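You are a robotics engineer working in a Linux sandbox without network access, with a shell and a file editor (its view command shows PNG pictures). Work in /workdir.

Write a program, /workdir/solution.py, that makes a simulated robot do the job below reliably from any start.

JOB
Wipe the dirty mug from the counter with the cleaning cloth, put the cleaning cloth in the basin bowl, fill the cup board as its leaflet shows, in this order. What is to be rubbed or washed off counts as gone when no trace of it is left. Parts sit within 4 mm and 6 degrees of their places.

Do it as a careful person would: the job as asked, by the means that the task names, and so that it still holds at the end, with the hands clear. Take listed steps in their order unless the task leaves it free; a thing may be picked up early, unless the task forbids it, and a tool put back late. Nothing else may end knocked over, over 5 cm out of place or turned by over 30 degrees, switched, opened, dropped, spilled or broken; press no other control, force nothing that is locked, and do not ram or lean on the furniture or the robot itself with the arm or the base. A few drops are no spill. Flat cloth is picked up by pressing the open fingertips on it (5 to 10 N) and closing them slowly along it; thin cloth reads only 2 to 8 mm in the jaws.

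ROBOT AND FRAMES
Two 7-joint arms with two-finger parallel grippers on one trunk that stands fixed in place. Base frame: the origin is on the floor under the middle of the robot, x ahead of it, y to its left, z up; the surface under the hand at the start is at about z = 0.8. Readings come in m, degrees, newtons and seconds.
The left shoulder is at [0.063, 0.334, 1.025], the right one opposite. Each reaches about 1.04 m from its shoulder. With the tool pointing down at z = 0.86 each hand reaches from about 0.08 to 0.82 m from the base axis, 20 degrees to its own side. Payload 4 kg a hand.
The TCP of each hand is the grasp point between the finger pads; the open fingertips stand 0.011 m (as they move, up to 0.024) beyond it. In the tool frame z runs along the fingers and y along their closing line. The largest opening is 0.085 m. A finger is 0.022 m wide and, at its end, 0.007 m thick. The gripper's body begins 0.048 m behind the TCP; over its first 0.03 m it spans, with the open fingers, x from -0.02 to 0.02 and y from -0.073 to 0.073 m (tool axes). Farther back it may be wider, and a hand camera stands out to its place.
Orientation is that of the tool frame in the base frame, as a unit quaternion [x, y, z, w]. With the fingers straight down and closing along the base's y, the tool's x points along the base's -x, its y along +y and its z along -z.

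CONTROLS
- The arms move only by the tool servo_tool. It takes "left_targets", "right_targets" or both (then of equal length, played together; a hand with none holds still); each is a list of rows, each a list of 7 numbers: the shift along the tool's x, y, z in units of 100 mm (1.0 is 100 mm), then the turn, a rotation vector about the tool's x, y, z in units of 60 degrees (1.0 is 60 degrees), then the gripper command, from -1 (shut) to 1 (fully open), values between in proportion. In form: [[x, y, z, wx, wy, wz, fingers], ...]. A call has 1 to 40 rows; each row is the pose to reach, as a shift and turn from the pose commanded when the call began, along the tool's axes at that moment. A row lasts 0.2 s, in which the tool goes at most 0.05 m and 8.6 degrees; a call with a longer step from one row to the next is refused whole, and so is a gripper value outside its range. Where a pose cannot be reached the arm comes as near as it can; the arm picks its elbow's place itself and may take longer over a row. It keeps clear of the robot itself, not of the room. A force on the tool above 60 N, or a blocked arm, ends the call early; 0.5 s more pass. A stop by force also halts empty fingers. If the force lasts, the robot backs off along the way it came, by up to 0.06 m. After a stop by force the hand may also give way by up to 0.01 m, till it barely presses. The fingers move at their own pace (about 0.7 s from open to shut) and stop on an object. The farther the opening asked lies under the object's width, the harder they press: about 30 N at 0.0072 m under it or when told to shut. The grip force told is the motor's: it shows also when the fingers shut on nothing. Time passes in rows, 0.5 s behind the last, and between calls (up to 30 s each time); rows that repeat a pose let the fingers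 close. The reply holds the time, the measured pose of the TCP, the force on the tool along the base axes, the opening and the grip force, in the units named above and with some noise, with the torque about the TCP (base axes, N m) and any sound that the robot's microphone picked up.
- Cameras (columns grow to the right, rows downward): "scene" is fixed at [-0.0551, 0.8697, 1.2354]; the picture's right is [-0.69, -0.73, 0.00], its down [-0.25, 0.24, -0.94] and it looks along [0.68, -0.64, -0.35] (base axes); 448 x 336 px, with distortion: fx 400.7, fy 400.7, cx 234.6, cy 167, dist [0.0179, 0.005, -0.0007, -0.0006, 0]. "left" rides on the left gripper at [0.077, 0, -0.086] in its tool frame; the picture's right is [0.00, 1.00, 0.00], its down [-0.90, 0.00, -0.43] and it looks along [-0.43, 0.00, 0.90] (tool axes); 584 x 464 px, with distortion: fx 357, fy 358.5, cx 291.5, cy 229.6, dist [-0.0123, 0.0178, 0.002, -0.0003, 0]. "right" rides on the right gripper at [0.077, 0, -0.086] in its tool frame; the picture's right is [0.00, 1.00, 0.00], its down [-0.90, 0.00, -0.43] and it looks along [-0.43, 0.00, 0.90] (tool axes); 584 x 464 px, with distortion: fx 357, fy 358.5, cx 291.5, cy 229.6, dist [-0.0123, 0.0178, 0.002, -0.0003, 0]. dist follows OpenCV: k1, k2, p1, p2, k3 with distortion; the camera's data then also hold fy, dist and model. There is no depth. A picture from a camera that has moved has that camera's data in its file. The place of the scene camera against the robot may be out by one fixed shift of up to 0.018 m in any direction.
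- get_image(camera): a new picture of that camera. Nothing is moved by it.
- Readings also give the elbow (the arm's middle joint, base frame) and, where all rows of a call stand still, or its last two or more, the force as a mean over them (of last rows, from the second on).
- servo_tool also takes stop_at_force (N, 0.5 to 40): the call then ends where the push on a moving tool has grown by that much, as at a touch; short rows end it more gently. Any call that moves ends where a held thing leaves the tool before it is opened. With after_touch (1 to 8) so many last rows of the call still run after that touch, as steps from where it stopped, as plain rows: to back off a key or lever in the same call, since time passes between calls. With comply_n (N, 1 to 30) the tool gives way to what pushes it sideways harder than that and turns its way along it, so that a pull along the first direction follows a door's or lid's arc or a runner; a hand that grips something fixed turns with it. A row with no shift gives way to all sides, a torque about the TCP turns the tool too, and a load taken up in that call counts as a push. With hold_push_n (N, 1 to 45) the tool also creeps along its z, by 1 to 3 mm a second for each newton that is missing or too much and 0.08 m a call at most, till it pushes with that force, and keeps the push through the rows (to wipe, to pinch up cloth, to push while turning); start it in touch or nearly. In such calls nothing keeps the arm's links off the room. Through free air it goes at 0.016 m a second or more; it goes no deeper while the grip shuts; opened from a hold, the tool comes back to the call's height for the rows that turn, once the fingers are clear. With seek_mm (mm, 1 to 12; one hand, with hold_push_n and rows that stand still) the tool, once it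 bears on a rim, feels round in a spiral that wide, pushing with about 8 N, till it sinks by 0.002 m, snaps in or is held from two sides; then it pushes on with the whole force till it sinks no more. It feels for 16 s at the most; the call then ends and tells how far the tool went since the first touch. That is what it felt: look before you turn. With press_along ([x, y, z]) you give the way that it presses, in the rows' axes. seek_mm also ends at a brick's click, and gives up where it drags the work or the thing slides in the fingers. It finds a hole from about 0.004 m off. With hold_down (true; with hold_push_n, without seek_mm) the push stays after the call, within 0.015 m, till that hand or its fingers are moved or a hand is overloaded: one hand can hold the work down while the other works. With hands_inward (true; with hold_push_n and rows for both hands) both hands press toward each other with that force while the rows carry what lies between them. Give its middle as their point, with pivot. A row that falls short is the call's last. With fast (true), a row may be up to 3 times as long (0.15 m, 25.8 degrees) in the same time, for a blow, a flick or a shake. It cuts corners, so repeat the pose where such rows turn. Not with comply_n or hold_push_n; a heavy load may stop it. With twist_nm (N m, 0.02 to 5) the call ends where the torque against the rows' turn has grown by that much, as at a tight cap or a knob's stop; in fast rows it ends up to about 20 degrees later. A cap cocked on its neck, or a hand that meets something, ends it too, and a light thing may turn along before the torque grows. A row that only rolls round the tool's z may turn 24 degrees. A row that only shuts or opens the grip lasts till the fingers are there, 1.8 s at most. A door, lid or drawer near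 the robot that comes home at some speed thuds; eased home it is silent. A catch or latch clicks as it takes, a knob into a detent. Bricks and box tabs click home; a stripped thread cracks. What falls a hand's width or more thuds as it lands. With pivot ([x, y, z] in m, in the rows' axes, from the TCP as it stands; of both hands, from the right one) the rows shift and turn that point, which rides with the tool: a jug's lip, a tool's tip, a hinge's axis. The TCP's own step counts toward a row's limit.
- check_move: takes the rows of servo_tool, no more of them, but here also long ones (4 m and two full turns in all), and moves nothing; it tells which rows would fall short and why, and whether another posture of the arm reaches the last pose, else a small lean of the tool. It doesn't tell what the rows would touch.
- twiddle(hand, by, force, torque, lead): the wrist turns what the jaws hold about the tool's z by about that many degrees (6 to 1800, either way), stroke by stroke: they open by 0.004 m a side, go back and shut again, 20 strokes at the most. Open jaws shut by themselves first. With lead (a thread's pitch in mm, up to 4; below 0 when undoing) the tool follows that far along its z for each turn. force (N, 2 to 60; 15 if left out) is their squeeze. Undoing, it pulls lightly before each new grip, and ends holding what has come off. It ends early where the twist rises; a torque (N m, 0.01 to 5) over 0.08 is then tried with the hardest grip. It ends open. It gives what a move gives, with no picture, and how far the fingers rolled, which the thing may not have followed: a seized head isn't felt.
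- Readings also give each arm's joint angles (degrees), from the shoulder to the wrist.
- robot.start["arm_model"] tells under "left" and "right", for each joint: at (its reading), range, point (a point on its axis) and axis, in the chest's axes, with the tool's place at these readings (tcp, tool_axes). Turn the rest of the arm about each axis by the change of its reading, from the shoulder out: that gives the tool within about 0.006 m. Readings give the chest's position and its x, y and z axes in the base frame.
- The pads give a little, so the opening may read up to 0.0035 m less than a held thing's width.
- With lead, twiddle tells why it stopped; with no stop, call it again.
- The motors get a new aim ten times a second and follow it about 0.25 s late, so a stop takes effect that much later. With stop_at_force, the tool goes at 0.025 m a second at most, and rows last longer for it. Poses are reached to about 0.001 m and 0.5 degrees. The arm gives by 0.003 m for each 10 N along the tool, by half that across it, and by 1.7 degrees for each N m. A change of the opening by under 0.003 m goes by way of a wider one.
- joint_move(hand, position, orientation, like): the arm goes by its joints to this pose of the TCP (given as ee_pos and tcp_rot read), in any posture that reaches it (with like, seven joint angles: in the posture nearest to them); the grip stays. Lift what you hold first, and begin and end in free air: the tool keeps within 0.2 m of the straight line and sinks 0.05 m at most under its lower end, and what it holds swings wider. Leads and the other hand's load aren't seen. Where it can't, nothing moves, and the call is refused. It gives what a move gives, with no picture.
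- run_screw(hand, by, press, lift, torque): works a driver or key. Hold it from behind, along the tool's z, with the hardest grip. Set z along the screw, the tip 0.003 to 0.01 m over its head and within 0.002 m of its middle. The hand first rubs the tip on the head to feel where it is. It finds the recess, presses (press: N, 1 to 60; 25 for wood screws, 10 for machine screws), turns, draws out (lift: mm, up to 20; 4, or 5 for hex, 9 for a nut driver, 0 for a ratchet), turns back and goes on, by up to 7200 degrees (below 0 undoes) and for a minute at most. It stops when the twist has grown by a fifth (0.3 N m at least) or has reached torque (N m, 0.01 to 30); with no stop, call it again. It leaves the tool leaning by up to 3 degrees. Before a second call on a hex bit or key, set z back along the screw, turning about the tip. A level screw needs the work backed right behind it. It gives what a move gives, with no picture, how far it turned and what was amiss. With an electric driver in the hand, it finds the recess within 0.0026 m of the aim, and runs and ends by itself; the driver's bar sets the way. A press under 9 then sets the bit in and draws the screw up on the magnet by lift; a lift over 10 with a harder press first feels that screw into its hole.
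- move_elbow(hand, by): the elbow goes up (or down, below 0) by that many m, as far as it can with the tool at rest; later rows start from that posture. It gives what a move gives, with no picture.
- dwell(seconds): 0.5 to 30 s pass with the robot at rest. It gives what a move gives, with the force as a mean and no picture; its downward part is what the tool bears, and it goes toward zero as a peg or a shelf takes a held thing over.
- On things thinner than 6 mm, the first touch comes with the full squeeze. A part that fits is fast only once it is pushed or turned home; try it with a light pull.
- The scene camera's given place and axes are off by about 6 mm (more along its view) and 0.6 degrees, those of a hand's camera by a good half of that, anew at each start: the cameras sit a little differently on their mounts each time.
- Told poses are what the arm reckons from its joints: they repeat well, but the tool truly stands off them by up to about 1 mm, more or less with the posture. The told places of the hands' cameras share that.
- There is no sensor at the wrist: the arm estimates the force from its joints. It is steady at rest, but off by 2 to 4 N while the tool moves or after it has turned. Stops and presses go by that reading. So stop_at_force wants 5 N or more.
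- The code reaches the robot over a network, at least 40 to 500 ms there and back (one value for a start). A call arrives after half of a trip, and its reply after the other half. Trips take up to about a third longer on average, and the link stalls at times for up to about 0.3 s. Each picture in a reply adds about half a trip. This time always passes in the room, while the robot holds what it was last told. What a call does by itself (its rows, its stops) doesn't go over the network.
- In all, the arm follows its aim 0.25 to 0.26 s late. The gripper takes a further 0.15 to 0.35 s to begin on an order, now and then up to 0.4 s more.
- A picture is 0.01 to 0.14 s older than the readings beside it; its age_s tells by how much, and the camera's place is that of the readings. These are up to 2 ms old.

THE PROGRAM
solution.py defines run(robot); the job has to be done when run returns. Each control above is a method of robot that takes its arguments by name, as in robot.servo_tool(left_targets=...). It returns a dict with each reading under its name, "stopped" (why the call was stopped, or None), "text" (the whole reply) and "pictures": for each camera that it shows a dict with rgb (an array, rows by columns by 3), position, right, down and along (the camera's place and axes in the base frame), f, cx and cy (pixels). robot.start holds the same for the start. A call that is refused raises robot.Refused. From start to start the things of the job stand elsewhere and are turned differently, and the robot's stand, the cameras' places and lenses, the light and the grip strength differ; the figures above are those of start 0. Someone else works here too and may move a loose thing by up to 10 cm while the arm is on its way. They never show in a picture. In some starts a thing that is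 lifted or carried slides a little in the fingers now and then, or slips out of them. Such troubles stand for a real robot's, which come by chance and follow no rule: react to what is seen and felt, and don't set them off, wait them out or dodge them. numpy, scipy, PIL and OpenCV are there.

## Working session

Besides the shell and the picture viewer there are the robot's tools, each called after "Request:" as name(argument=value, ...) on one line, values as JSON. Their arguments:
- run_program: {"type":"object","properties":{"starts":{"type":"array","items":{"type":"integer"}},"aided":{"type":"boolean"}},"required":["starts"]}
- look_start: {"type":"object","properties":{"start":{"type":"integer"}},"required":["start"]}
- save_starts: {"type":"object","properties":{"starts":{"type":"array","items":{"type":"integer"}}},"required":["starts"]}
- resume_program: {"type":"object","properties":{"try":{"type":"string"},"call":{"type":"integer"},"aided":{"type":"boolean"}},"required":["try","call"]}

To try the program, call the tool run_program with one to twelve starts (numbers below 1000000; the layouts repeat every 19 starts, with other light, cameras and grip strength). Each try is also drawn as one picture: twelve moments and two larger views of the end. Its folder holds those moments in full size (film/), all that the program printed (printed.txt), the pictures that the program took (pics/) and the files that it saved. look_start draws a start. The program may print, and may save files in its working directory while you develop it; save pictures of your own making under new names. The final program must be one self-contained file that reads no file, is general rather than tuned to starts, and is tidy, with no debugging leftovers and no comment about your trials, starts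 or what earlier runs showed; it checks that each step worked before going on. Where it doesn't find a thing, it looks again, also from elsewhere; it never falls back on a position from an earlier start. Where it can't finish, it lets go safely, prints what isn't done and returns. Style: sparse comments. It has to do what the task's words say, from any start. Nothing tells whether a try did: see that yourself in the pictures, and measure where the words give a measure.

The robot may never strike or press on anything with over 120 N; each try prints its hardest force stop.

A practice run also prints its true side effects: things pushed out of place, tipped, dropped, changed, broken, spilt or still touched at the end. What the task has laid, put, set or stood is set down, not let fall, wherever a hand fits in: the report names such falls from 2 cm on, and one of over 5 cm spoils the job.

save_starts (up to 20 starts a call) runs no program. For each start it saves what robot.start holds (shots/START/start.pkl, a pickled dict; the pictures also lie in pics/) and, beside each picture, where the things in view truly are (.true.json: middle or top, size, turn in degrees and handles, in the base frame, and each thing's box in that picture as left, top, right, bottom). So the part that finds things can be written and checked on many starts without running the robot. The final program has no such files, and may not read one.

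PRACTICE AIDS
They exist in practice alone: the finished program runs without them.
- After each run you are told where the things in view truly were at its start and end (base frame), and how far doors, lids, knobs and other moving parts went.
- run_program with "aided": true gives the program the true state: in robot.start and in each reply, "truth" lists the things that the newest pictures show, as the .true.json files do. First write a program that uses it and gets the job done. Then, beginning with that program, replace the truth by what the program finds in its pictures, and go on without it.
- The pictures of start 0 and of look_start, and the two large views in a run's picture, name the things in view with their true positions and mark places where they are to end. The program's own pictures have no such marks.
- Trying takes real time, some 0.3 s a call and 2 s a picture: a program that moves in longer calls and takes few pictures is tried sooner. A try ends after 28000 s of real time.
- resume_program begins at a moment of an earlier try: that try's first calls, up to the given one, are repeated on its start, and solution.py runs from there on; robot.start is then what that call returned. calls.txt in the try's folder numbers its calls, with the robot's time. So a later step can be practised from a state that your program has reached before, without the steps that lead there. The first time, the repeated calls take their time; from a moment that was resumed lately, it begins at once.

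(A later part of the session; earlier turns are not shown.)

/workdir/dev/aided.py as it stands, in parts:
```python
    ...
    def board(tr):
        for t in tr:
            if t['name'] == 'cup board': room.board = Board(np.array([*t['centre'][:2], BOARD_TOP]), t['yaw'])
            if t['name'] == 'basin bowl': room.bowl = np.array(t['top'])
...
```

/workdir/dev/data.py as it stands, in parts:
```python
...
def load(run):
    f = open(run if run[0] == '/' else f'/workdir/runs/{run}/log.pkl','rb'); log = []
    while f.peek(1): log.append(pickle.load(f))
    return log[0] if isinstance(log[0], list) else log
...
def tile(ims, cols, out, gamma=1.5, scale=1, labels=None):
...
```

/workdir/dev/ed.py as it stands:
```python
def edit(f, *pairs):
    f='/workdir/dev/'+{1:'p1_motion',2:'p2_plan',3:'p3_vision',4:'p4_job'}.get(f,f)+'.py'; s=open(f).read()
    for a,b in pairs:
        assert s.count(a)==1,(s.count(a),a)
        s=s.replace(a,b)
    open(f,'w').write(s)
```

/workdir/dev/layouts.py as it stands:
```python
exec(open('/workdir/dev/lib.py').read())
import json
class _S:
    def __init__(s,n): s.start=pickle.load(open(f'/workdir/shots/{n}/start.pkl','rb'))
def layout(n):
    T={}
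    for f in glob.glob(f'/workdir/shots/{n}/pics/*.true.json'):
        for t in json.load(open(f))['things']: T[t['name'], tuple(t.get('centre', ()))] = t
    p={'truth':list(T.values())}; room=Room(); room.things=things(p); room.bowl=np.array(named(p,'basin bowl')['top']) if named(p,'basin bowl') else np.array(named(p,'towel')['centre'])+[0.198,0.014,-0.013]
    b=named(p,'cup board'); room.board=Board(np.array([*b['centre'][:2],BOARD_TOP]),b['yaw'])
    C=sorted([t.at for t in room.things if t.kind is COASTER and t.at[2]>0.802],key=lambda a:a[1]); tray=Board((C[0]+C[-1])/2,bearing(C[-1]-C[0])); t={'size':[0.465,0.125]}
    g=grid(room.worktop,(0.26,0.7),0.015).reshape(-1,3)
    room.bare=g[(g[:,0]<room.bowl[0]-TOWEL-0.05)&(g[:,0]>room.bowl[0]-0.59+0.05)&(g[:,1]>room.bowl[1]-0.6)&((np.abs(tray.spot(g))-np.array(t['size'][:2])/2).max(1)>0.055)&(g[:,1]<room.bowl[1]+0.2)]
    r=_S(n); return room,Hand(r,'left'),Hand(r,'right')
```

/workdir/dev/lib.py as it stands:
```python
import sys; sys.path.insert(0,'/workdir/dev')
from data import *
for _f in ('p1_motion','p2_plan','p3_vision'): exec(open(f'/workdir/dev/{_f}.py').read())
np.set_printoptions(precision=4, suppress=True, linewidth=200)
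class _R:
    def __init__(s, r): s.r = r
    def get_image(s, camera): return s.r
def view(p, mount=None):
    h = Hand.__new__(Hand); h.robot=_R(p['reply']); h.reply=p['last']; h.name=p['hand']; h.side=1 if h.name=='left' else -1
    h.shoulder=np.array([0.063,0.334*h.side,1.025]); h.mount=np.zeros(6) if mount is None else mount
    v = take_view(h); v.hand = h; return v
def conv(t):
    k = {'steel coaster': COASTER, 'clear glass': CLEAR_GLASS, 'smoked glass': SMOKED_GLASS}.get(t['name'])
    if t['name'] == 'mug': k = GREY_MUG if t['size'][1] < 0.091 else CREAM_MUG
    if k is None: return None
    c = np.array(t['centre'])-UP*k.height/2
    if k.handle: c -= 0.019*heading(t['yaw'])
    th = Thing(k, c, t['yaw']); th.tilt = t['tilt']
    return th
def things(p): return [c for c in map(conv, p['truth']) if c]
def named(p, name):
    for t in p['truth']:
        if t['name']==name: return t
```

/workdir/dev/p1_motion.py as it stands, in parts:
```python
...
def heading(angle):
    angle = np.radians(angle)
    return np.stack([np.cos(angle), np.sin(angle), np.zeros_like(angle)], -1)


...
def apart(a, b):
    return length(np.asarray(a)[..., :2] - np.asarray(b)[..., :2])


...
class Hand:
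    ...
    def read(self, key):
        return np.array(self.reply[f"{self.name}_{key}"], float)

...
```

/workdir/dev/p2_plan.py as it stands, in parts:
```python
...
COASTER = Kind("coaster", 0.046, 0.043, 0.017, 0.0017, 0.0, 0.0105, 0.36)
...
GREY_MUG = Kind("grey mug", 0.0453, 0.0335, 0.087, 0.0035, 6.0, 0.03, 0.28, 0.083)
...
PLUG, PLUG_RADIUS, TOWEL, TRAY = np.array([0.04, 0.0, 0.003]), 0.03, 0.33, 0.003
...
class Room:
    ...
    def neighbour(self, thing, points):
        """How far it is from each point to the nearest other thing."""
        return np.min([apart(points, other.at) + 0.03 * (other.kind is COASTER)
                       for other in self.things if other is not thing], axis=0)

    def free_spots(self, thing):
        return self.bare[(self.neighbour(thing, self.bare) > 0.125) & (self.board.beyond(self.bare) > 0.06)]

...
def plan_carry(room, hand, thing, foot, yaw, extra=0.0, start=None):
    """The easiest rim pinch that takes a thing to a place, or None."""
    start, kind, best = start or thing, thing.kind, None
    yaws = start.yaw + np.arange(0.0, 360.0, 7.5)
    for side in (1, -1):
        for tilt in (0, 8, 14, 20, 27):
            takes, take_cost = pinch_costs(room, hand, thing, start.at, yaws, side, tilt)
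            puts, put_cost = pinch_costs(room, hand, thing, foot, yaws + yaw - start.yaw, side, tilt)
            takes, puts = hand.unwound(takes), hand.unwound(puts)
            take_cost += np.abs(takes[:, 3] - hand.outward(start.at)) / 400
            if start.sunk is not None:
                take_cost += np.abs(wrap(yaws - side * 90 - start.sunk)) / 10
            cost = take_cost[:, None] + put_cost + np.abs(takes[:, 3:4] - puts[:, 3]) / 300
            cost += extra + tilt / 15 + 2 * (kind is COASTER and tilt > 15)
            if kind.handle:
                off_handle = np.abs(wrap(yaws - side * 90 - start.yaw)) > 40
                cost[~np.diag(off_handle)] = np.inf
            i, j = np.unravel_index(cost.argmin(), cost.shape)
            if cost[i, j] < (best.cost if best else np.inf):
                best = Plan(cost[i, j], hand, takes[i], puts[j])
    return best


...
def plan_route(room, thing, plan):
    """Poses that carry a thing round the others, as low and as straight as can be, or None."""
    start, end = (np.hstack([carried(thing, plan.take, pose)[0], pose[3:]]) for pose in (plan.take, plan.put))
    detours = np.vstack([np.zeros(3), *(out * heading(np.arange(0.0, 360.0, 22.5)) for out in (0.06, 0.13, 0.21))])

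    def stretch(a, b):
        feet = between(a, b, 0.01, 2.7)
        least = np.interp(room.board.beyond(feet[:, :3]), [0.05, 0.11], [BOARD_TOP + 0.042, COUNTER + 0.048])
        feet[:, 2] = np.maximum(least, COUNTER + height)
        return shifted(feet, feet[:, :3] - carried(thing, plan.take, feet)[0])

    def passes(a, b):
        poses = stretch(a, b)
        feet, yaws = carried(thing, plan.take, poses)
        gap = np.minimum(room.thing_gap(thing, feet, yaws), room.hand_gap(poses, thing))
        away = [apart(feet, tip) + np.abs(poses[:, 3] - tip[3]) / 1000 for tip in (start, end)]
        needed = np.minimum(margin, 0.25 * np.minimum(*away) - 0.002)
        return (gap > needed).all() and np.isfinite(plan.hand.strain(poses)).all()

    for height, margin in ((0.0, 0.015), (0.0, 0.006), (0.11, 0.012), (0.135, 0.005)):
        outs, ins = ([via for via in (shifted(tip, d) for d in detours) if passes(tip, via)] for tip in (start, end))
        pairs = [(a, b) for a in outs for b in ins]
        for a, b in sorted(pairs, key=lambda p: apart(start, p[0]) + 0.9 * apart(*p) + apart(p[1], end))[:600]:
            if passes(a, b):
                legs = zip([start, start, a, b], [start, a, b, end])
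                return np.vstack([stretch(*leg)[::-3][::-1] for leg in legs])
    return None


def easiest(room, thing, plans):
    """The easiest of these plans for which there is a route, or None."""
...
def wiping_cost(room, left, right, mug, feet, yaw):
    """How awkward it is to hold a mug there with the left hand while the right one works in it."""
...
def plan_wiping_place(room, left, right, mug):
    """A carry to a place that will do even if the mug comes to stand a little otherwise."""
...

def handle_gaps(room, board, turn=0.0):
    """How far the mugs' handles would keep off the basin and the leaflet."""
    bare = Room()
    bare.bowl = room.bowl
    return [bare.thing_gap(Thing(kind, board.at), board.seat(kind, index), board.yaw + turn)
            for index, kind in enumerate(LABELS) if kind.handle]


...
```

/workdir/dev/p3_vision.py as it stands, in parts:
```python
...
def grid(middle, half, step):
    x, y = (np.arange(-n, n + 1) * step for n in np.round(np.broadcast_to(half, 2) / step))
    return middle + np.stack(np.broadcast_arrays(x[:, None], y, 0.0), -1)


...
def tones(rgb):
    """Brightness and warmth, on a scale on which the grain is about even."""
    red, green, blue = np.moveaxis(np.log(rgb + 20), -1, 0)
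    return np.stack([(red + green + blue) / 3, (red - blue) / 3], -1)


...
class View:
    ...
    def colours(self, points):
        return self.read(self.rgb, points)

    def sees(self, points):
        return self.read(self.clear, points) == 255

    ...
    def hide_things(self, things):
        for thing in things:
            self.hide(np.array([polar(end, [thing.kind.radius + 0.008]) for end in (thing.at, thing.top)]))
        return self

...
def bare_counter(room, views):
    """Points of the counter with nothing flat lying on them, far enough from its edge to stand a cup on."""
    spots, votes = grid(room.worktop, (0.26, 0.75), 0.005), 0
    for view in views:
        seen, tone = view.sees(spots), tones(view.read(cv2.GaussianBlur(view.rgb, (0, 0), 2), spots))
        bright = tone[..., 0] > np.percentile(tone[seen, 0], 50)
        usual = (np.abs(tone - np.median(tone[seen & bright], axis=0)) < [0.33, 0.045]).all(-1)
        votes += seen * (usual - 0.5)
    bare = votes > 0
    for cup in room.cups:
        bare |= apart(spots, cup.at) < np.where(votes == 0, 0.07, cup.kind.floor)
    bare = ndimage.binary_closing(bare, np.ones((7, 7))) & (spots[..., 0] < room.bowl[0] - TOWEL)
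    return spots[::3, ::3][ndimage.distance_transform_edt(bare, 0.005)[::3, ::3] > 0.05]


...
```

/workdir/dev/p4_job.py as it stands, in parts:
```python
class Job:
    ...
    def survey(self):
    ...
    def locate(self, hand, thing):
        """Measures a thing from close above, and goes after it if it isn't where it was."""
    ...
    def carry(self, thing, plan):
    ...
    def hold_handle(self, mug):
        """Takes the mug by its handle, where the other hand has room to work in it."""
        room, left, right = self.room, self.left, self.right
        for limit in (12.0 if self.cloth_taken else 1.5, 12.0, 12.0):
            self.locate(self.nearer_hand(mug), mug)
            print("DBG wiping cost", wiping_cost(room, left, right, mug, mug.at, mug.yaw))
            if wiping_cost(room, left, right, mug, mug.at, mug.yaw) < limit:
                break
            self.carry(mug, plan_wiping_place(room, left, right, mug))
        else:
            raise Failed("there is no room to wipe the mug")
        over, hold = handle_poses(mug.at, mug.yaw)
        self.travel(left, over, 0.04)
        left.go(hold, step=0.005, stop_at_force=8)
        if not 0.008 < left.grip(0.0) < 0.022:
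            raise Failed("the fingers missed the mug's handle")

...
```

```bash
cd /workdir && cat > dev/replay.py <<'E'
"""job_after_survey(run): runs the current survey() on a run's logged replies"""
exec(open('/workdir/dev/lib.py').read())
exec(open('/workdir/dev/p4_job.py').read())
import io, contextlib
def dbg(x, w=''): return x
class Replay:
    class Refused(Exception): pass
    def __init__(s, run):
        s.f=open(f'/workdir/runs/{run}/log.pkl','rb'); s.start=pickle.load(s.f)[2]; s.n=0
    def __getattr__(s, name):
        def call(**kw):
            n,k,r=pickle.load(s.f); s.n+=1; assert n==name,(n,name,s.n); return r
        return call
def job_after_survey(run):
    j=Job(Replay(run))
    with contextlib.redirect_stdout(io.StringIO()): j.survey()
    return j
if __name__=='__main__' and len(sys.argv)>1:
    for run in sys.argv[1:]:
        j=job_after_survey(run); r=j.room
        pickle.dump(dict(bare=r.bare,bowl=r.bowl,board=(r.board.at,r.board.yaw),things=[(t.kind.name,t.at) for t in r.things]),open(f'/tmp/room_{run}.pkl','wb')); print(run,len(r.bare))
E
python3 dev/replay.py 015_start2 015_start18 & python3 dev/replay.py 015_start49 015_start43; wait
cat > /tmp/t5.py <<'E'
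exec(open('/workdir/dev/layouts.py').read())
bare=pickle.load(open('/workdir/dev/bare.pkl','rb')); print(sorted(bare))
for run,n in (('015_start2',2),('015_start18',18)): bare[n]=pickle.load(open(f'/tmp/room_{run}.pkl','rb'))['bare']
pickle.dump(bare,open('/workdir/dev/bare.pkl','wb'))
room,L,R=layout(2); room.bare=bare[2]; mug=[t for t in room.things if t.kind is GREY_MUG][0]
print(L.shoulder,R.shoulder,[(t.kind.name,t.at) for t in room.cups])
F=room.free_spots(mug); print(len(room.bare),len(F))
for x in np.unique(room.bare[:,0])[::-1]:
    s=''
    for y in np.unique(room.bare[:,1])[::-1]:
        if y>0.2: continue
        p=np.array([x,y,0.8]); c=min(wiping_cost(room,L,R,mug,p,yaw) for yaw in np.arange(45.,101,5))
        s+=' ' if apart(room.bare,p).min()>1e-4 else '.' if apart(F,p).min()>1e-4 else 'x' if c>99 else str(min(9,int(c)))
    print(f'{x:.3f}',s)
print(np.unique(room.bare[:,1])[::-1])
print(plan_wiping_place(room,L,R,mug))
E
python3 /tmp/t5.py | cut -c1-250
```

```text
015_start49 362
015_start43 403
015_start2 359
015_start18 408
[0, 1, 2, 3, 4, 5, 6, 7, 8, 9, 10, 11, 12, 13, 14, 15, 16, 17, 18]
[0.0623 0.3349 1.0248] [ 0.064  -0.3334  1.0248] [('grey mug', array([ 0.3373, -0.289 ,  0.8005])), ('cream mug', array([ 0.3523, -0.1354,  0.8   ])), ('clear glass', array([ 0.405 , -0.474 ,  0.8005])), ('smoked glass', array([ 0.484 , -0.343 ,  0.8
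359 98
0.448 ........2........................xxxxxxxx
0.433 .................................xxxxxxxx
0.418 ..................................xxxxxxx
0.403 ..................................xxxxxxx
0.388 ..............      ..............xxxxxxx
0.373  ..........4         ............xxxxxxxx
0.358  ..........x          ...........xxxxxxxx
0.343  ..........x          ...........xxxxxxxx
0.328  ..........x          ..........xxxxxxxxx
0.313  .......              .........xxxxxxxxxx
[ 0.513  0.498  0.483  0.468 -0.102 -0.117 -0.132 -0.147 -0.162 -0.177 -0.192 -0.207 -0.222 -0.237 -0.252 -0.267 -0.282 -0.297 -0.312 -0.327 -0.342 -0.357 -0.372 -0.387 -0.402 -0.417 -0.432 -0.447
 -0.462 -0.477 -0.492 -0.507 -0.522 -0.537 -0.552 -0.567 -0.582 -0.597 -0.612 -0.627 -0.642 -0.657 -0.672 -0.687 -0.702]
Plan(cost=np.float64(8.50554385701614), hand=<__main__.Hand object at 0x7f01fb9402d0>, take=array([  0.3619,  -0.2546,   0.8814, -35.5   ,   0.    ,  -6.    ]), put=array([  0.4068,  -0.2311,   0.8809, 102.5   ,   0.    ,  -6.    ]), route=array([[  
       [  0.3619,  -0.2546,   0.9289, -35.5   ,   0.    ,  -6.    ],
       [  0.3613,  -0.2527,   0.9289, -32.8462,   0.    ,  -6.    ],
       [  0.3594,  -0.2473,   0.9289, -24.8846,   0.    ,  -6.    ],
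       [  0.3571,  -0.2427,   0.9289, -16.9231,   0.    ,  -6.    ],
       [  0.3545,  -0.2388,   0.9289,  -8.9615,   0.    ,  -6.    ],
       [  0.3519,  -0.2358,   0.9289,  -1.    ,   0.    ,  -6.    ],
       [  0.3492,  -0.2335,   0.9289,   6.9615,   0.    ,  -6.    ],
       [  0.3466,  -0.2321,   0.9289,  14.9231,   0.    ,  -6.    ],
       [  0.3443,  -0.2315,   0.9289,  22.8846,   0.    ,  -6.    ],
       [  0.3422,  -0.2316,   0.9289,  30.8462,   0.    ,  -6.    ],
       [  0.3406,  -0.2324,   0.9289,  38.8077,   0.    ,  -6.    ],
       [  0.3395,  -0.2338,   0.9289,  46.7692,   0.    ,  -6.    ],
       [  0.339 ,  -0.2358,   0.9289,  54.7308,   0.    ,  -6.    ],
       [  0.3391,  -0.2383,   0.9289,  62.6923,   0.    ,  -6.    ],
       [  0.34  ,  -0.2411,   0.9289,  70.6538,   0.    ,  -6.    ],
       [  0.3416,  -0.2442,   0.9289,  78.6154,   0.    ,  -6.    ],
       [  0.344 ,  -0.2475,   0.9289,  86.5769,   0.    ,  -6.    ],
       [  0.3473,  -0.2508,   0.9289,  94.5385,   0.    ,  -6.    ],
       [  0.3513,  -0.2541,   0.9289, 102.5   ,   0.    ,  -6.    ],
       [  0.379 ,  -0.2426,   0.9289, 102.5   ,   0.    ,  -6.    ],
       [  0.4068,  -0.2311,   0.9289, 102.5   ,   0.    ,  -6.    ]]))
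```

View /workdir/runs/015_start2/film.png

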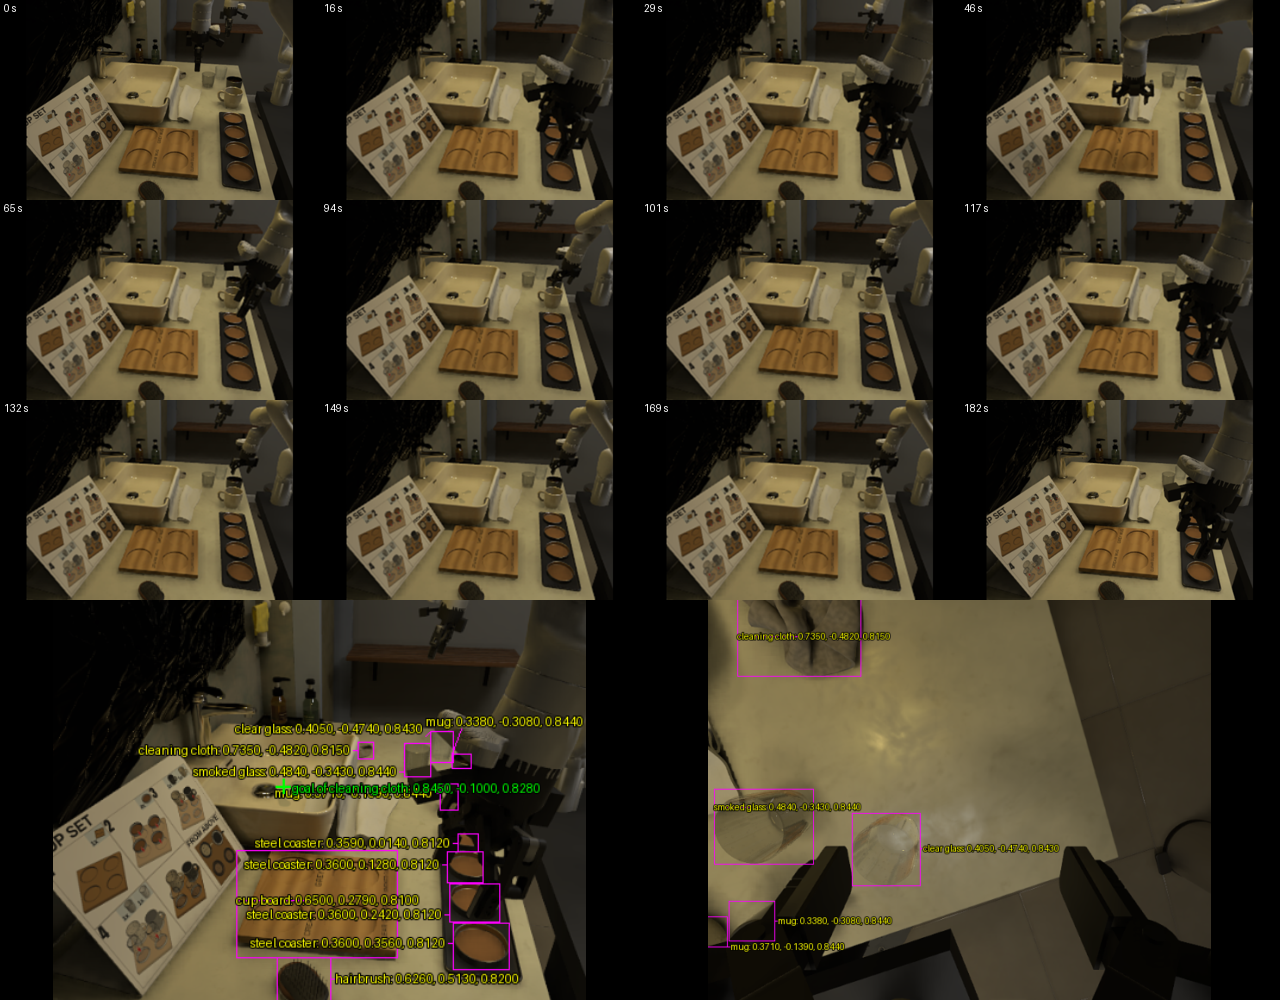

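```bash
cd /workdir && cat > /tmp/t6.py <<'E'
import sys; runs=sys.argv[1:]; sys.argv=sys.argv[:1]
exec(open('/workdir/dev/replay.py').read())
_b=bare_counter
def bare_counter(room, views):
    spots, votes, col, n = grid(room.worktop, (0.26, 0.75), 0.005), 0, 0, 0
    for view in views:
        seen, tone = view.sees(spots), tones(view.read(cv2.GaussianBlur(view.rgb, (0, 0), 2), spots))
        bright = tone[..., 0] > np.percentile(tone[seen, 0], 50)
        usual = (np.abs(tone - np.median(tone[seen & bright], axis=0)) < [0.33, 0.045]).all(-1)
        votes += seen * (usual - 0.5); col=col+view.colours(spots)*seen[...,None]; n=n+seen
    out=_b(room,views)
    pickle.dump((spots,votes,col/np.maximum(n,1)[...,None],out,[(t.kind.name,t.at) for t in room.things],room.bowl),open(f'/tmp/votes_{run}.pkl','wb'))
    return out
for run in runs: job_after_survey(run)
E
(python3 /tmp/t6.py 015_start{2,18,49,43,38,39} & python3 /tmp/t6.py 015_start{41,44,51,168,8,15}; wait)
cat > /tmp/t7.py <<'E'
exec(open('/workdir/dev/lib.py').read())
ims=[];lab=[]
for f in sorted(glob.glob('/tmp/votes_*')):
    spots,votes,col,out,T,bowl=pickle.load(open(f,'rb'))
    m=np.zeros(col.shape); m[votes>0]=(90,90,90); m[votes<0]=(90,0,0)
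    for p in out: i,j=np.round((p-spots[0,0])[:2]/0.005).astype(int); m[i,j]=(0,255,0)
    ims.append(np.vstack([col[::-1,::-1],m[::-1,::-1]])); lab.append(f[15:-4])
tile(ims,3,'/tmp/a.png',scale=1.5,labels=lab)
E
python3 /tmp/t7.py
```

```text
(no output)
```

View /tmp/a.png

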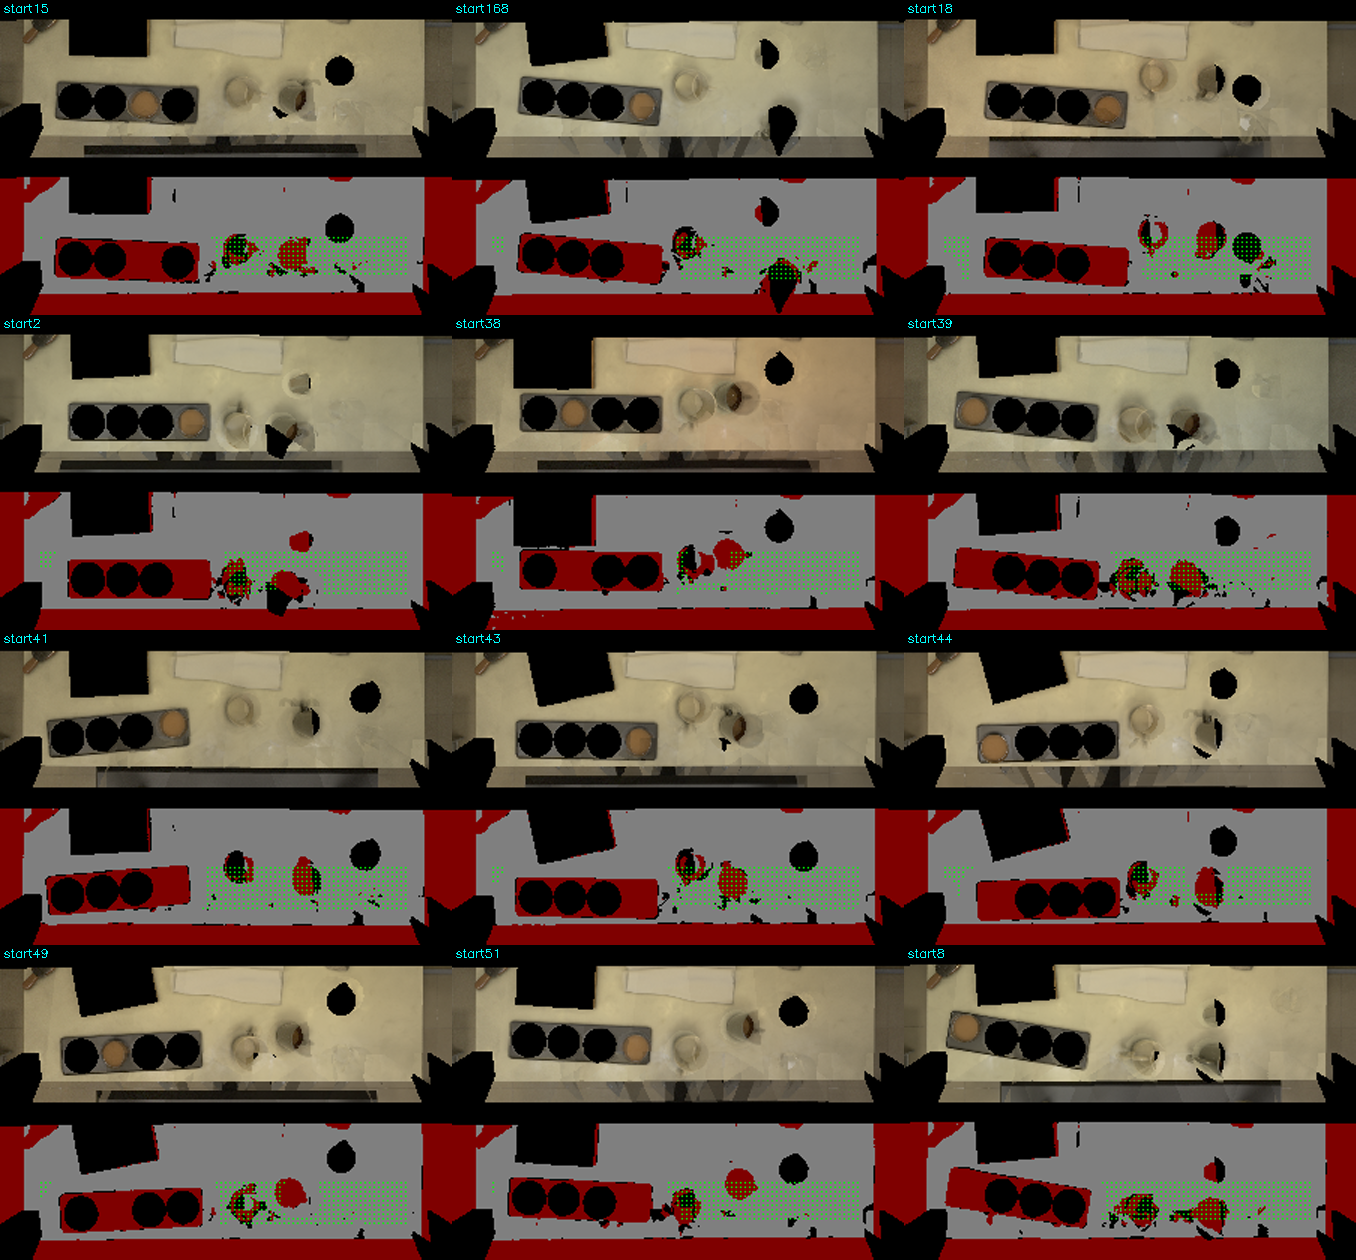

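```bash
cd /workdir && for f in runs/01[45]_*; do echo ${f#runs/} $(grep -m1 "DBG carry grey" $f/printed.txt | awk '{printf "%.1f", $6}') : $(grep "DBG wiping cost" $f/printed.txt | awk '{printf "%.1f ", $4}'); done | paste - - ; n=$(grep -n "missed the mug's handle" runs/015_start168/printed.txt | cut -d: -f1); sed -n "$((n-9)),$((n))p" runs/015_start168/printed.txt | cut -c1-170;  sed -n "$((n+11)),$((n+16))p" runs/015_start168/printed.txt | cut -c1-170; python3 dev/slides.py $(ls runs | grep -E '^015') | cut -c1-260
```

```text
014_start10 2.8 : 2.9 1.2 1.2	014_start12 5.7 : 0.0 1.7 1.7
014_start15 5.3 : 0.0 1.8 2.0	014_start17 4.6 : 0.0 1.0 1.1
014_start21 11.3 : 0.0 0.0 5.0 4.9 4.9	014_start24 4.6 : 0.0 1.2 1.3
014_start28 7.2 : 0.0 2.0 2.0	014_start30 5.2 : 0.0 1.3 1.3 1.3
014_start33 3.0 : 0.0 1.1 1.1 1.0	014_start4 6.4 : 0.0 2.0 2.0
014_start7 7.8 : 0.0 2.5 2.5	014_start8 5.9 : 0.0 1.3 1.3
015_start15 5.3 : 0.0 1.6 1.7	015_start168 2.5 : 0.0 1.1 1.2 1.2
015_start18 5.2 : 3.5 1.2 1.2	015_start2 : 0.0 0.0 0.0 0.0
015_start38 10.5 : 0.0 4.6 4.6	015_start39 4.2 : 0.0 0.9 0.9
015_start41 2.7 : 0.0 1.0 1.0	015_start43 5.9 : 0.0 1.9 1.9 1.8
015_start44 10.1 : 0.0 4.2 4.2	015_start49 9.1 : 0.0 3.6 3.6
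015_start51 2.5 : 0.0 0.7 0.7	015_start8 5.9 : 0.0 0.0 1.4 1.4 1.4
#51 pic right wipe_once/hold_handle/locate
DBG locate grey mug [ 0.3655 -0.35    0.8   ] 0.4995280885696411 0.17 66.5 False
DBG   neighbour smoked glass 0.12880993750483694 0.08724984526634216
DBG   neighbour clear glass 0.0050000000000000044 0.15791771650314332
DBG wiping cost 1.0509460756781805
#52 t128.3 r [0.4505, -0.5799, 1.1196] F [-1.9, 0.8, -1.8] gap 0.0851 0.0 q [-49, 11, -17, 84, 0, 72, 13] travel  
#53 t133.9 l [0.4072, -0.2538, 0.9131] F [-2.5, -1.2, 3.2] gap 0.04 0.2 q [33, 52, -32, 64, -2, 54, -116] travel  
#54 t137.1 l [0.395, -0.281, 0.8617] F [0.8, 0.3, -1.2] gap 0.04 0.2 q [36, 57, -30, 64, -1, 49, -117] hold_handle  
#55 t138.6 l [0.395, -0.2811, 0.8618] F [0.6, 0.6, -1.5] gap 0.0 17.5 q [36, 57, -30, 64, -1, 49, -117] hold_handle  
Trouble: the fingers missed the mug's handle
#66 t157.4 r [0.3328, -0.3834, 0.9514] F [-0.4, -0.5, -1.2] gap 0.0851 0.1 q [-47, 0, -17, 129, -23, 49, 92] travel  
#67 pic right wipe_once/hold_handle/locate
DBG locate grey mug [ 0.3897 -0.3955  0.8   ] 0.4018007814884186 0.17 66.0 False
#68 t161.2 r [0.332, -0.3834, 0.9578] F [-0.3, 1.1, -2.3] gap 0.0851 0.1 q [-67, -7, -49, 130, -9, 44, 12] travel  
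#69 pic right wipe_once/hold_handle/locate
DBG locate grey mug [ 0.3865 -0.397   0.8   ] 0.47900269269943235 0.17 66.5 False
015_start15 coaster #135 s dt3.1 d[ -4  10 -45] tilt0 gap0.05 f0.1 | #136 s dt4.4 d[ -4  10 -90] tilt0 gap0.05 f0.1
015_start43 clear glass #238 s dt12.7 d[ 1 -2  0] tilt5 gap0.0064 f36.2 | #239 s dt14.7 d[ 1 -2  1] tilt5 gap0.0064 f36.0
015_start49 coaster #148 s dt3.3 d[  0   4 -45] tilt0 gap0.05 f0.0 | #149 s dt4.6 d[  0   4 -91] tilt0 gap0.05 f0.1
015_start49 coaster #187 s dt7.0 d[  0   0 -49] tilt0 gap0.05 f0.0 | #188 s dt8.4 d[  0   1 -94] tilt0 gap0.05 f0.0
015_start8 coaster #189 s dt8.0 d[ 1  0 -9] tilt0 gap0.004 f0.0 | #190 s dt9.7 d[ 1  0 -9] tilt0 gap0.0504 f0.0 | #191 s dt11.0 d[  0  -1 -54] tilt0 gap0.0504 f0.0
015_start8 grey mug #222 s dt13.1 d[  1   5 -17] tilt4 gap0.0052 f27.7
```

```bash
cd /workdir && sed -n '/^#182 /,/^#188 /p' runs/015_start49/printed.txt | cut -c1-190; sed -n '/^#220 /,/^#232 /p' runs/015_start8/printed.txt | cut -c1-170; python3 dev/audit.py - $(ls runs | grep -E '^015' | grep -v 'start2$') > /tmp/audit015.txt; python3 - <<'E'
import re,numpy as np
for blk in open('/tmp/audit015.txt').read().split('== ')[1:]:
    L=blk.split('\n'); last={}; n=0; co=[]
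    for k,l in enumerate(L[1:]):
        n+=' yaw ' in l
        m=re.search(r'true \[(.*?)\]',l)
        if m: last[l[:12].strip()]=round(float(np.hypot(*map(float,m[1].split()))),1)
    print(L[0],n,last)
E
```

```text
#182 pic left place_on_board/carry/check_unmoved
DBG   prepinch 0.36450887
#183 t453.3 l [0.3827, 0.2302, 0.8335] F [-1.2, -0.3, -0.1] gap 0.03 0.1 q [-1, 26, -24, 123, 19, 34, -14] carry  
#184 t454.9 l [0.3826, 0.2302, 0.8338] F [-1.2, -0.7, -0.3] gap 0.0044 21.9 q [-1, 26, -24, 123, 19, 34, -14] carry  
#185 t456.5 l [0.3827, 0.2301, 0.879] F [-1.1, -0.2, -0.7] gap 0.0044 22.0 q [-4, 21, -27, 120, 14, 42, -9] convey  
#186 t460.4 l [0.5874, 0.5395, 0.8925] F [0.0, 0.1, -0.7] gap 0.0 20.1 q [-33, 44, -22, 72, 17, 66, 33] convey  
#187 t461.9 l [0.5874, 0.5393, 0.8927] F [0.0, 0.3, -0.9] gap 0.05 0.0 q [-33, 44, -22, 72, 17, 66, 33] set_down  
#188 t463.3 l [0.5872, 0.5384, 0.9377] F [-0.1, 0.9, -1.3] gap 0.05 0.0 q [-33, 42, -22, 68, 16, 73, 34] set_down  
#220 t550.1 l [0.6563, 0.3821, 0.9424] F [-0.2, -0.3, -2.6] gap 0.0052 27.8 q [-2, 39, 6, 69, -4, 66, -86] convey  
#221 pic left place_on_board/carry/convey
DBG   held board 11.521261503770948
#222 t553.5 l [0.6567, 0.3826, 0.9168] F [1.0, -0.8, -2.4] gap 0.0052 27.7 q [-2, 41, 6, 72, -5, 62, -85] set_down STOP stopped in row 8 (left hand): the force on the too
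#223 t554.8 l [0.6568, 0.3825, 0.9169] F [0.7, -1.5, 1.4] gap 0.0241 0.0 q [-2, 41, 6, 72, -5, 62, -86] set_down  
#224 t556.1 l [0.6565, 0.3826, 0.9622] F [0.6, -0.3, 0.2] gap 0.0241 0.0 q [-2, 38, 7, 67, -4, 68, -86] set_down  
#225 t559.8 l [0.6522, 0.3816, 0.9695] F [-0.2, -1.3, 1.1] gap 0.0852 0.1 q [-13, 31, -14, 83, 11, 49, -8] travel  
#226 pic left place_on_board/locate
DBG locate grey mug [0.6996 0.3918 0.818 ] 0.4838936114311218 0.17 -78.5 False
DBG see board Board(at=array([0.6155, 0.448 , 0.82  ]), yaw=-85.90795482787428) 32.687699652314194
DBG RESULT grey mug [0.4669 5.4518 0.    ] 7.407954827874278 None
DBG carry grey mug left 0.08791666054405886 [ 0.6807  0.4296  0.8989 26.5     0.     -6.    ] [ 0.6853  0.4263  0.8989 19.092   0.     -6.    ] 0.04400000000000004
#227 t563.1 l [0.6803, 0.4294, 0.9438] F [0.8, -1.0, 1.3] gap 0.03 0.1 q [-16, 48, -10, 52, 2, 79, -17] travel  
#228 pic left place_on_board/carry/check_unmoved
DBG   prepinch 0.25014332
#229 t566.8 l [0.6803, 0.4301, 0.8988] F [-0.6, -1.2, -0.1] gap 0.03 0.0 q [-17, 50, -12, 57, 4, 72, -18] carry  
#230 t568.3 l [0.6804, 0.43, 0.8987] F [-0.9, -0.9, 0.3] gap 0.0052 27.4 q [-17, 50, -11, 57, 4, 72, -18] carry  
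#231 t570.0 l [0.6801, 0.43, 0.9434] F [-0.1, -0.7, -3.4] gap 0.0052 27.2 q [-16, 48, -11, 52, 3, 79, -18] convey  
#232 pic left place_on_board/carry/convey
015_start15 14 {'coaster': 0.9, 'cream mug': 1.6, 'grey mug': 2.3, 'smoked glass': 2.4, 'clear glass': 1.6}
015_start168 15 {'coaster': 1.4, 'cream mug': 1.1, 'grey mug': 2.6, 'smoked glass': 0.9, 'clear glass': 1.4}
015_start18 13 {'coaster': 1.1, 'cream mug': 1.5, 'grey mug': 2.3, 'smoked glass': 0.5, 'clear glass': 1.5}
015_start38 9 {'coaster': 1.1, 'cream mug': 1.1, 'grey mug': 0.6, 'clear glass': 0.5, 'smoked glass': 1.8}
015_start39 14 {'coaster': 1.7, 'cream mug': 1.1, 'grey mug': 3.0, 'smoked glass': 2.2, 'clear glass': 2.1}
015_start41 12 {'coaster': 0.8, 'cream mug': 2.1, 'grey mug': 1.2, 'clear glass': 1.6, 'smoked glass': 1.4}
015_start43 11 {'coaster': 0.6, 'grey mug': 1.3, 'cream mug': 1.1, 'clear glass': 1.6, 'smoked glass': 1.0}
015_start44 12 {'coaster': 0.7, 'cream mug': 2.3, 'grey mug': 2.5, 'smoked glass': 1.4, 'clear glass': 0.8}
015_start49 14 {'coaster': 1.8, 'cream mug': 0.6, 'grey mug': 2.1, 'smoked glass': 0.9, 'clear glass': 1.4}
015_start51 12 {'coaster': 0.8, 'cream mug': 1.2, 'grey mug': 2.0, 'clear glass': 0.3, 'smoked glass': 1.7}
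015_start8 16 {'coaster': 0.8, 'grey mug': 2.8, 'cream mug': 2.1, 'smoked glass': 1.1, 'clear glass': 0.8}
```

```bash
cd /workdir && python3 - <<'E'
exec(open('/workdir/dev/ed.py').read())
edit(3,('''    for view in views:
        seen, tone = view.sees(spots), tones(view.read(cv2.GaussianBlur(view.rgb, (0, 0), 2), spots))
''','''    for view in views:
        seen = view.hide_things(room.cups).sees(spots)
        tone = tones(view.read(cv2.GaussianBlur(view.rgb, (0, 0), 2), spots))
'''),
('''    bare = votes > 0
    for cup in room.cups:
        bare |= apart(spots, cup.at) < np.where(votes == 0, 0.07, cup.kind.floor)
    bare = ndimage.binary_closing(bare, np.ones((7, 7))) & (spots[..., 0] < room.bowl[0] - TOWEL)
''','''    bare = votes > 0
    counter = (bare.mean(1, keepdims=True) > 0.2) & (spots[..., 0] < room.bowl[0] - TOWEL)
    for cup in room.cups:
        bare |= apart(spots, cup.at) < np.where(votes == 0, 0.085, cup.kind.radius)
    bare = ndimage.binary_closing(bare, np.ones((7, 7))) & counter
'''))
edit(2,('''            cost += extra + tilt / 15 + 2 * (kind is COASTER and tilt > 15)
''','''            cost += extra + tilt / 15 + 2 * (kind is COASTER and tilt > 15)
            if kind is not COASTER:  # a cup that comes loose ahead of the fingers is pushed over by them
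                cost += 1.5 * np.maximum(heading((takes[:, 3:4] + puts[:, 3]) / 2 + side * 90) @ (foot - start.at), 0)
'''),('[::-3][::-1]','[::-2][::-1]'),
('''def handle_gaps(''','''def plan_aside(room, left, right, cup):
    """A carry that takes a cup out of the part of the counter where both hands work."""
    spots = room.free_spots(cup)
    costs = np.abs(apart(spots, left.shoulder) - 0.95) - 5 * np.minimum(room.neighbour(cup, spots), 0.17)
    return easiest(room, cup, [plan_carry(room, right, cup, spots[index], yaw, 10 * costs[index])
                               for index in np.argsort(costs)[:12:3] for yaw in (cup.yaw, -90.0, 0.0)])


def handle_gaps('''))
edit(4,('''        for limit in (12.0 if self.cloth_taken else 1.5, 12.0, 12.0):
''','''        for limit in (12.0 if self.cloth_taken else 1.5, 12.0, 12.0, 12.0):
'''),
('''            self.carry(mug, plan_wiping_place(room, left, right, mug))
''','''            plan = plan_wiping_place(room, left, right, mug)
            if plan or right.holds:
                self.carry(mug, plan)
            else:
                cup = min((cup for cup in room.cups if cup is not mug), key=lambda cup: apart(cup.at, left.shoulder))
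                self.locate(right, cup)
                self.carry(cup, plan_aside(room, left, right, cup))
'''))
E
sed -i 's/seen, tone = view.sees(spots), tones/seen, tone = view.hide_things(room.cups).sees(spots), tones/' /tmp/t6.py
(python3 /tmp/t6.py 015_start{2,18,49,43,38,39} 014_start{4,7,10,12} & python3 /tmp/t6.py 015_start{41,44,51,168,8,15} 014_start{17,28,33}; wait); python3 - <<'E'
exec(open('/workdir/dev/lib.py').read())
ims=[];lab=[];B={}
for f in sorted(glob.glob('/tmp/votes_*')):
    spots,votes,col,out,T,bowl=pickle.load(open(f,'rb')); n=int(f[20:-4])%19; B[n]=out
    m=np.zeros(col.shape); m[votes>0]=(90,90,90); m[votes<0]=(90,0,0)
    for p in out: i,j=np.round((p-spots[0,0])[:2]/0.005).astype(int); m[i,j]=(0,255,0)
    ims.append(m[::-1,::-1]); lab.append(n)
tile(ims,4,'/tmp/a.png',labels=lab); pickle.dump(B,open('/workdir/dev/bare.pkl','wb')); print(sorted(B))
E
```

```text
[0, 1, 2, 3, 4, 5, 6, 7, 8, 9, 10, 11, 12, 13, 14, 15, 16, 17, 18]
```

View /tmp/a.png

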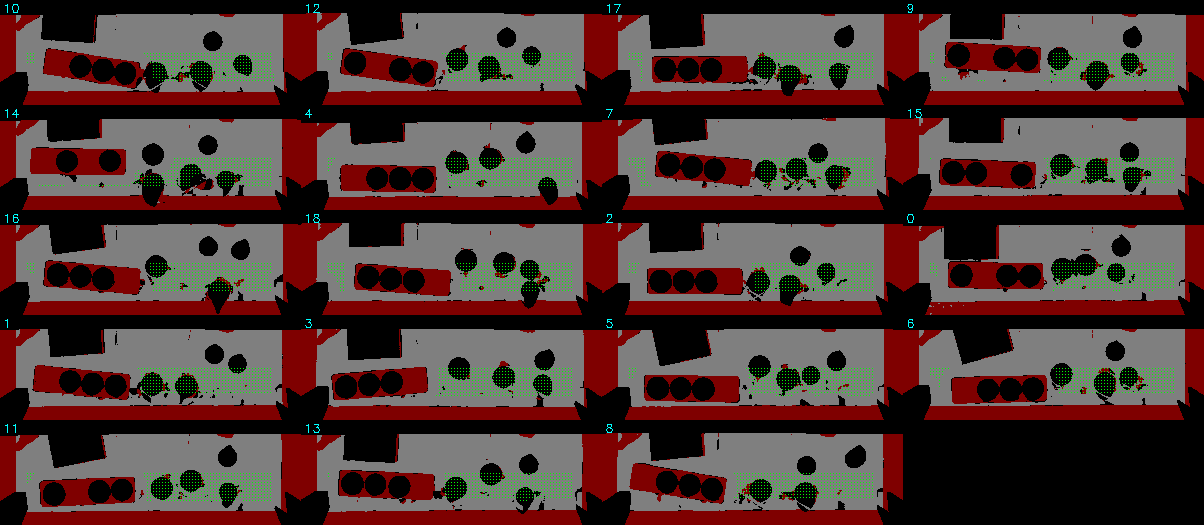

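```bash
cd /workdir && wc -l dev/p*.py && ls dev runs | head -80
```

```text
  195 dev/p1_motion.py
  342 dev/p2_plan.py
  358 dev/p3_vision.py
  437 dev/p4_job.py
   31 dev/plan_test.py
 1363 total
dev:
aided.py
audit.py
bare.pkl
base.py
build.sh
collect.py
data.py
ed.py
fake.py
kin.py
layouts.py
lib.py
logger.py
mkheld.py
mkloc.py
mont.py
p1_motion.py
p2_plan.py
p3_vision.py
p4_job.py
plan_test.py
replay.py
slides.py
slips.py
stops.py
vis0.py

runs:
002_start1
003_start0
004_start16
005_start16
006_start1
006_start14
006_start3
006_start4
007_start16
008_start111
008_start130
008_start149
008_start16
008_start35
008_start54
008_start73
008_start92
009_start1
009_start13
009_start14
009_start3
009_start4
009_start6
009_start7
009_start9
010_start16
010_start19
010_start21
010_start24
010_start27
010_start29
010_start30
010_start31
010_start33
010_start34
010_start36
010_start37
011_start11
011_start16
011_start5
012_start0
012_start11
012_start14
012_start16
012_start3
012_start5
012_start6
012_start9
013_start0
013_start1
013_start13
```

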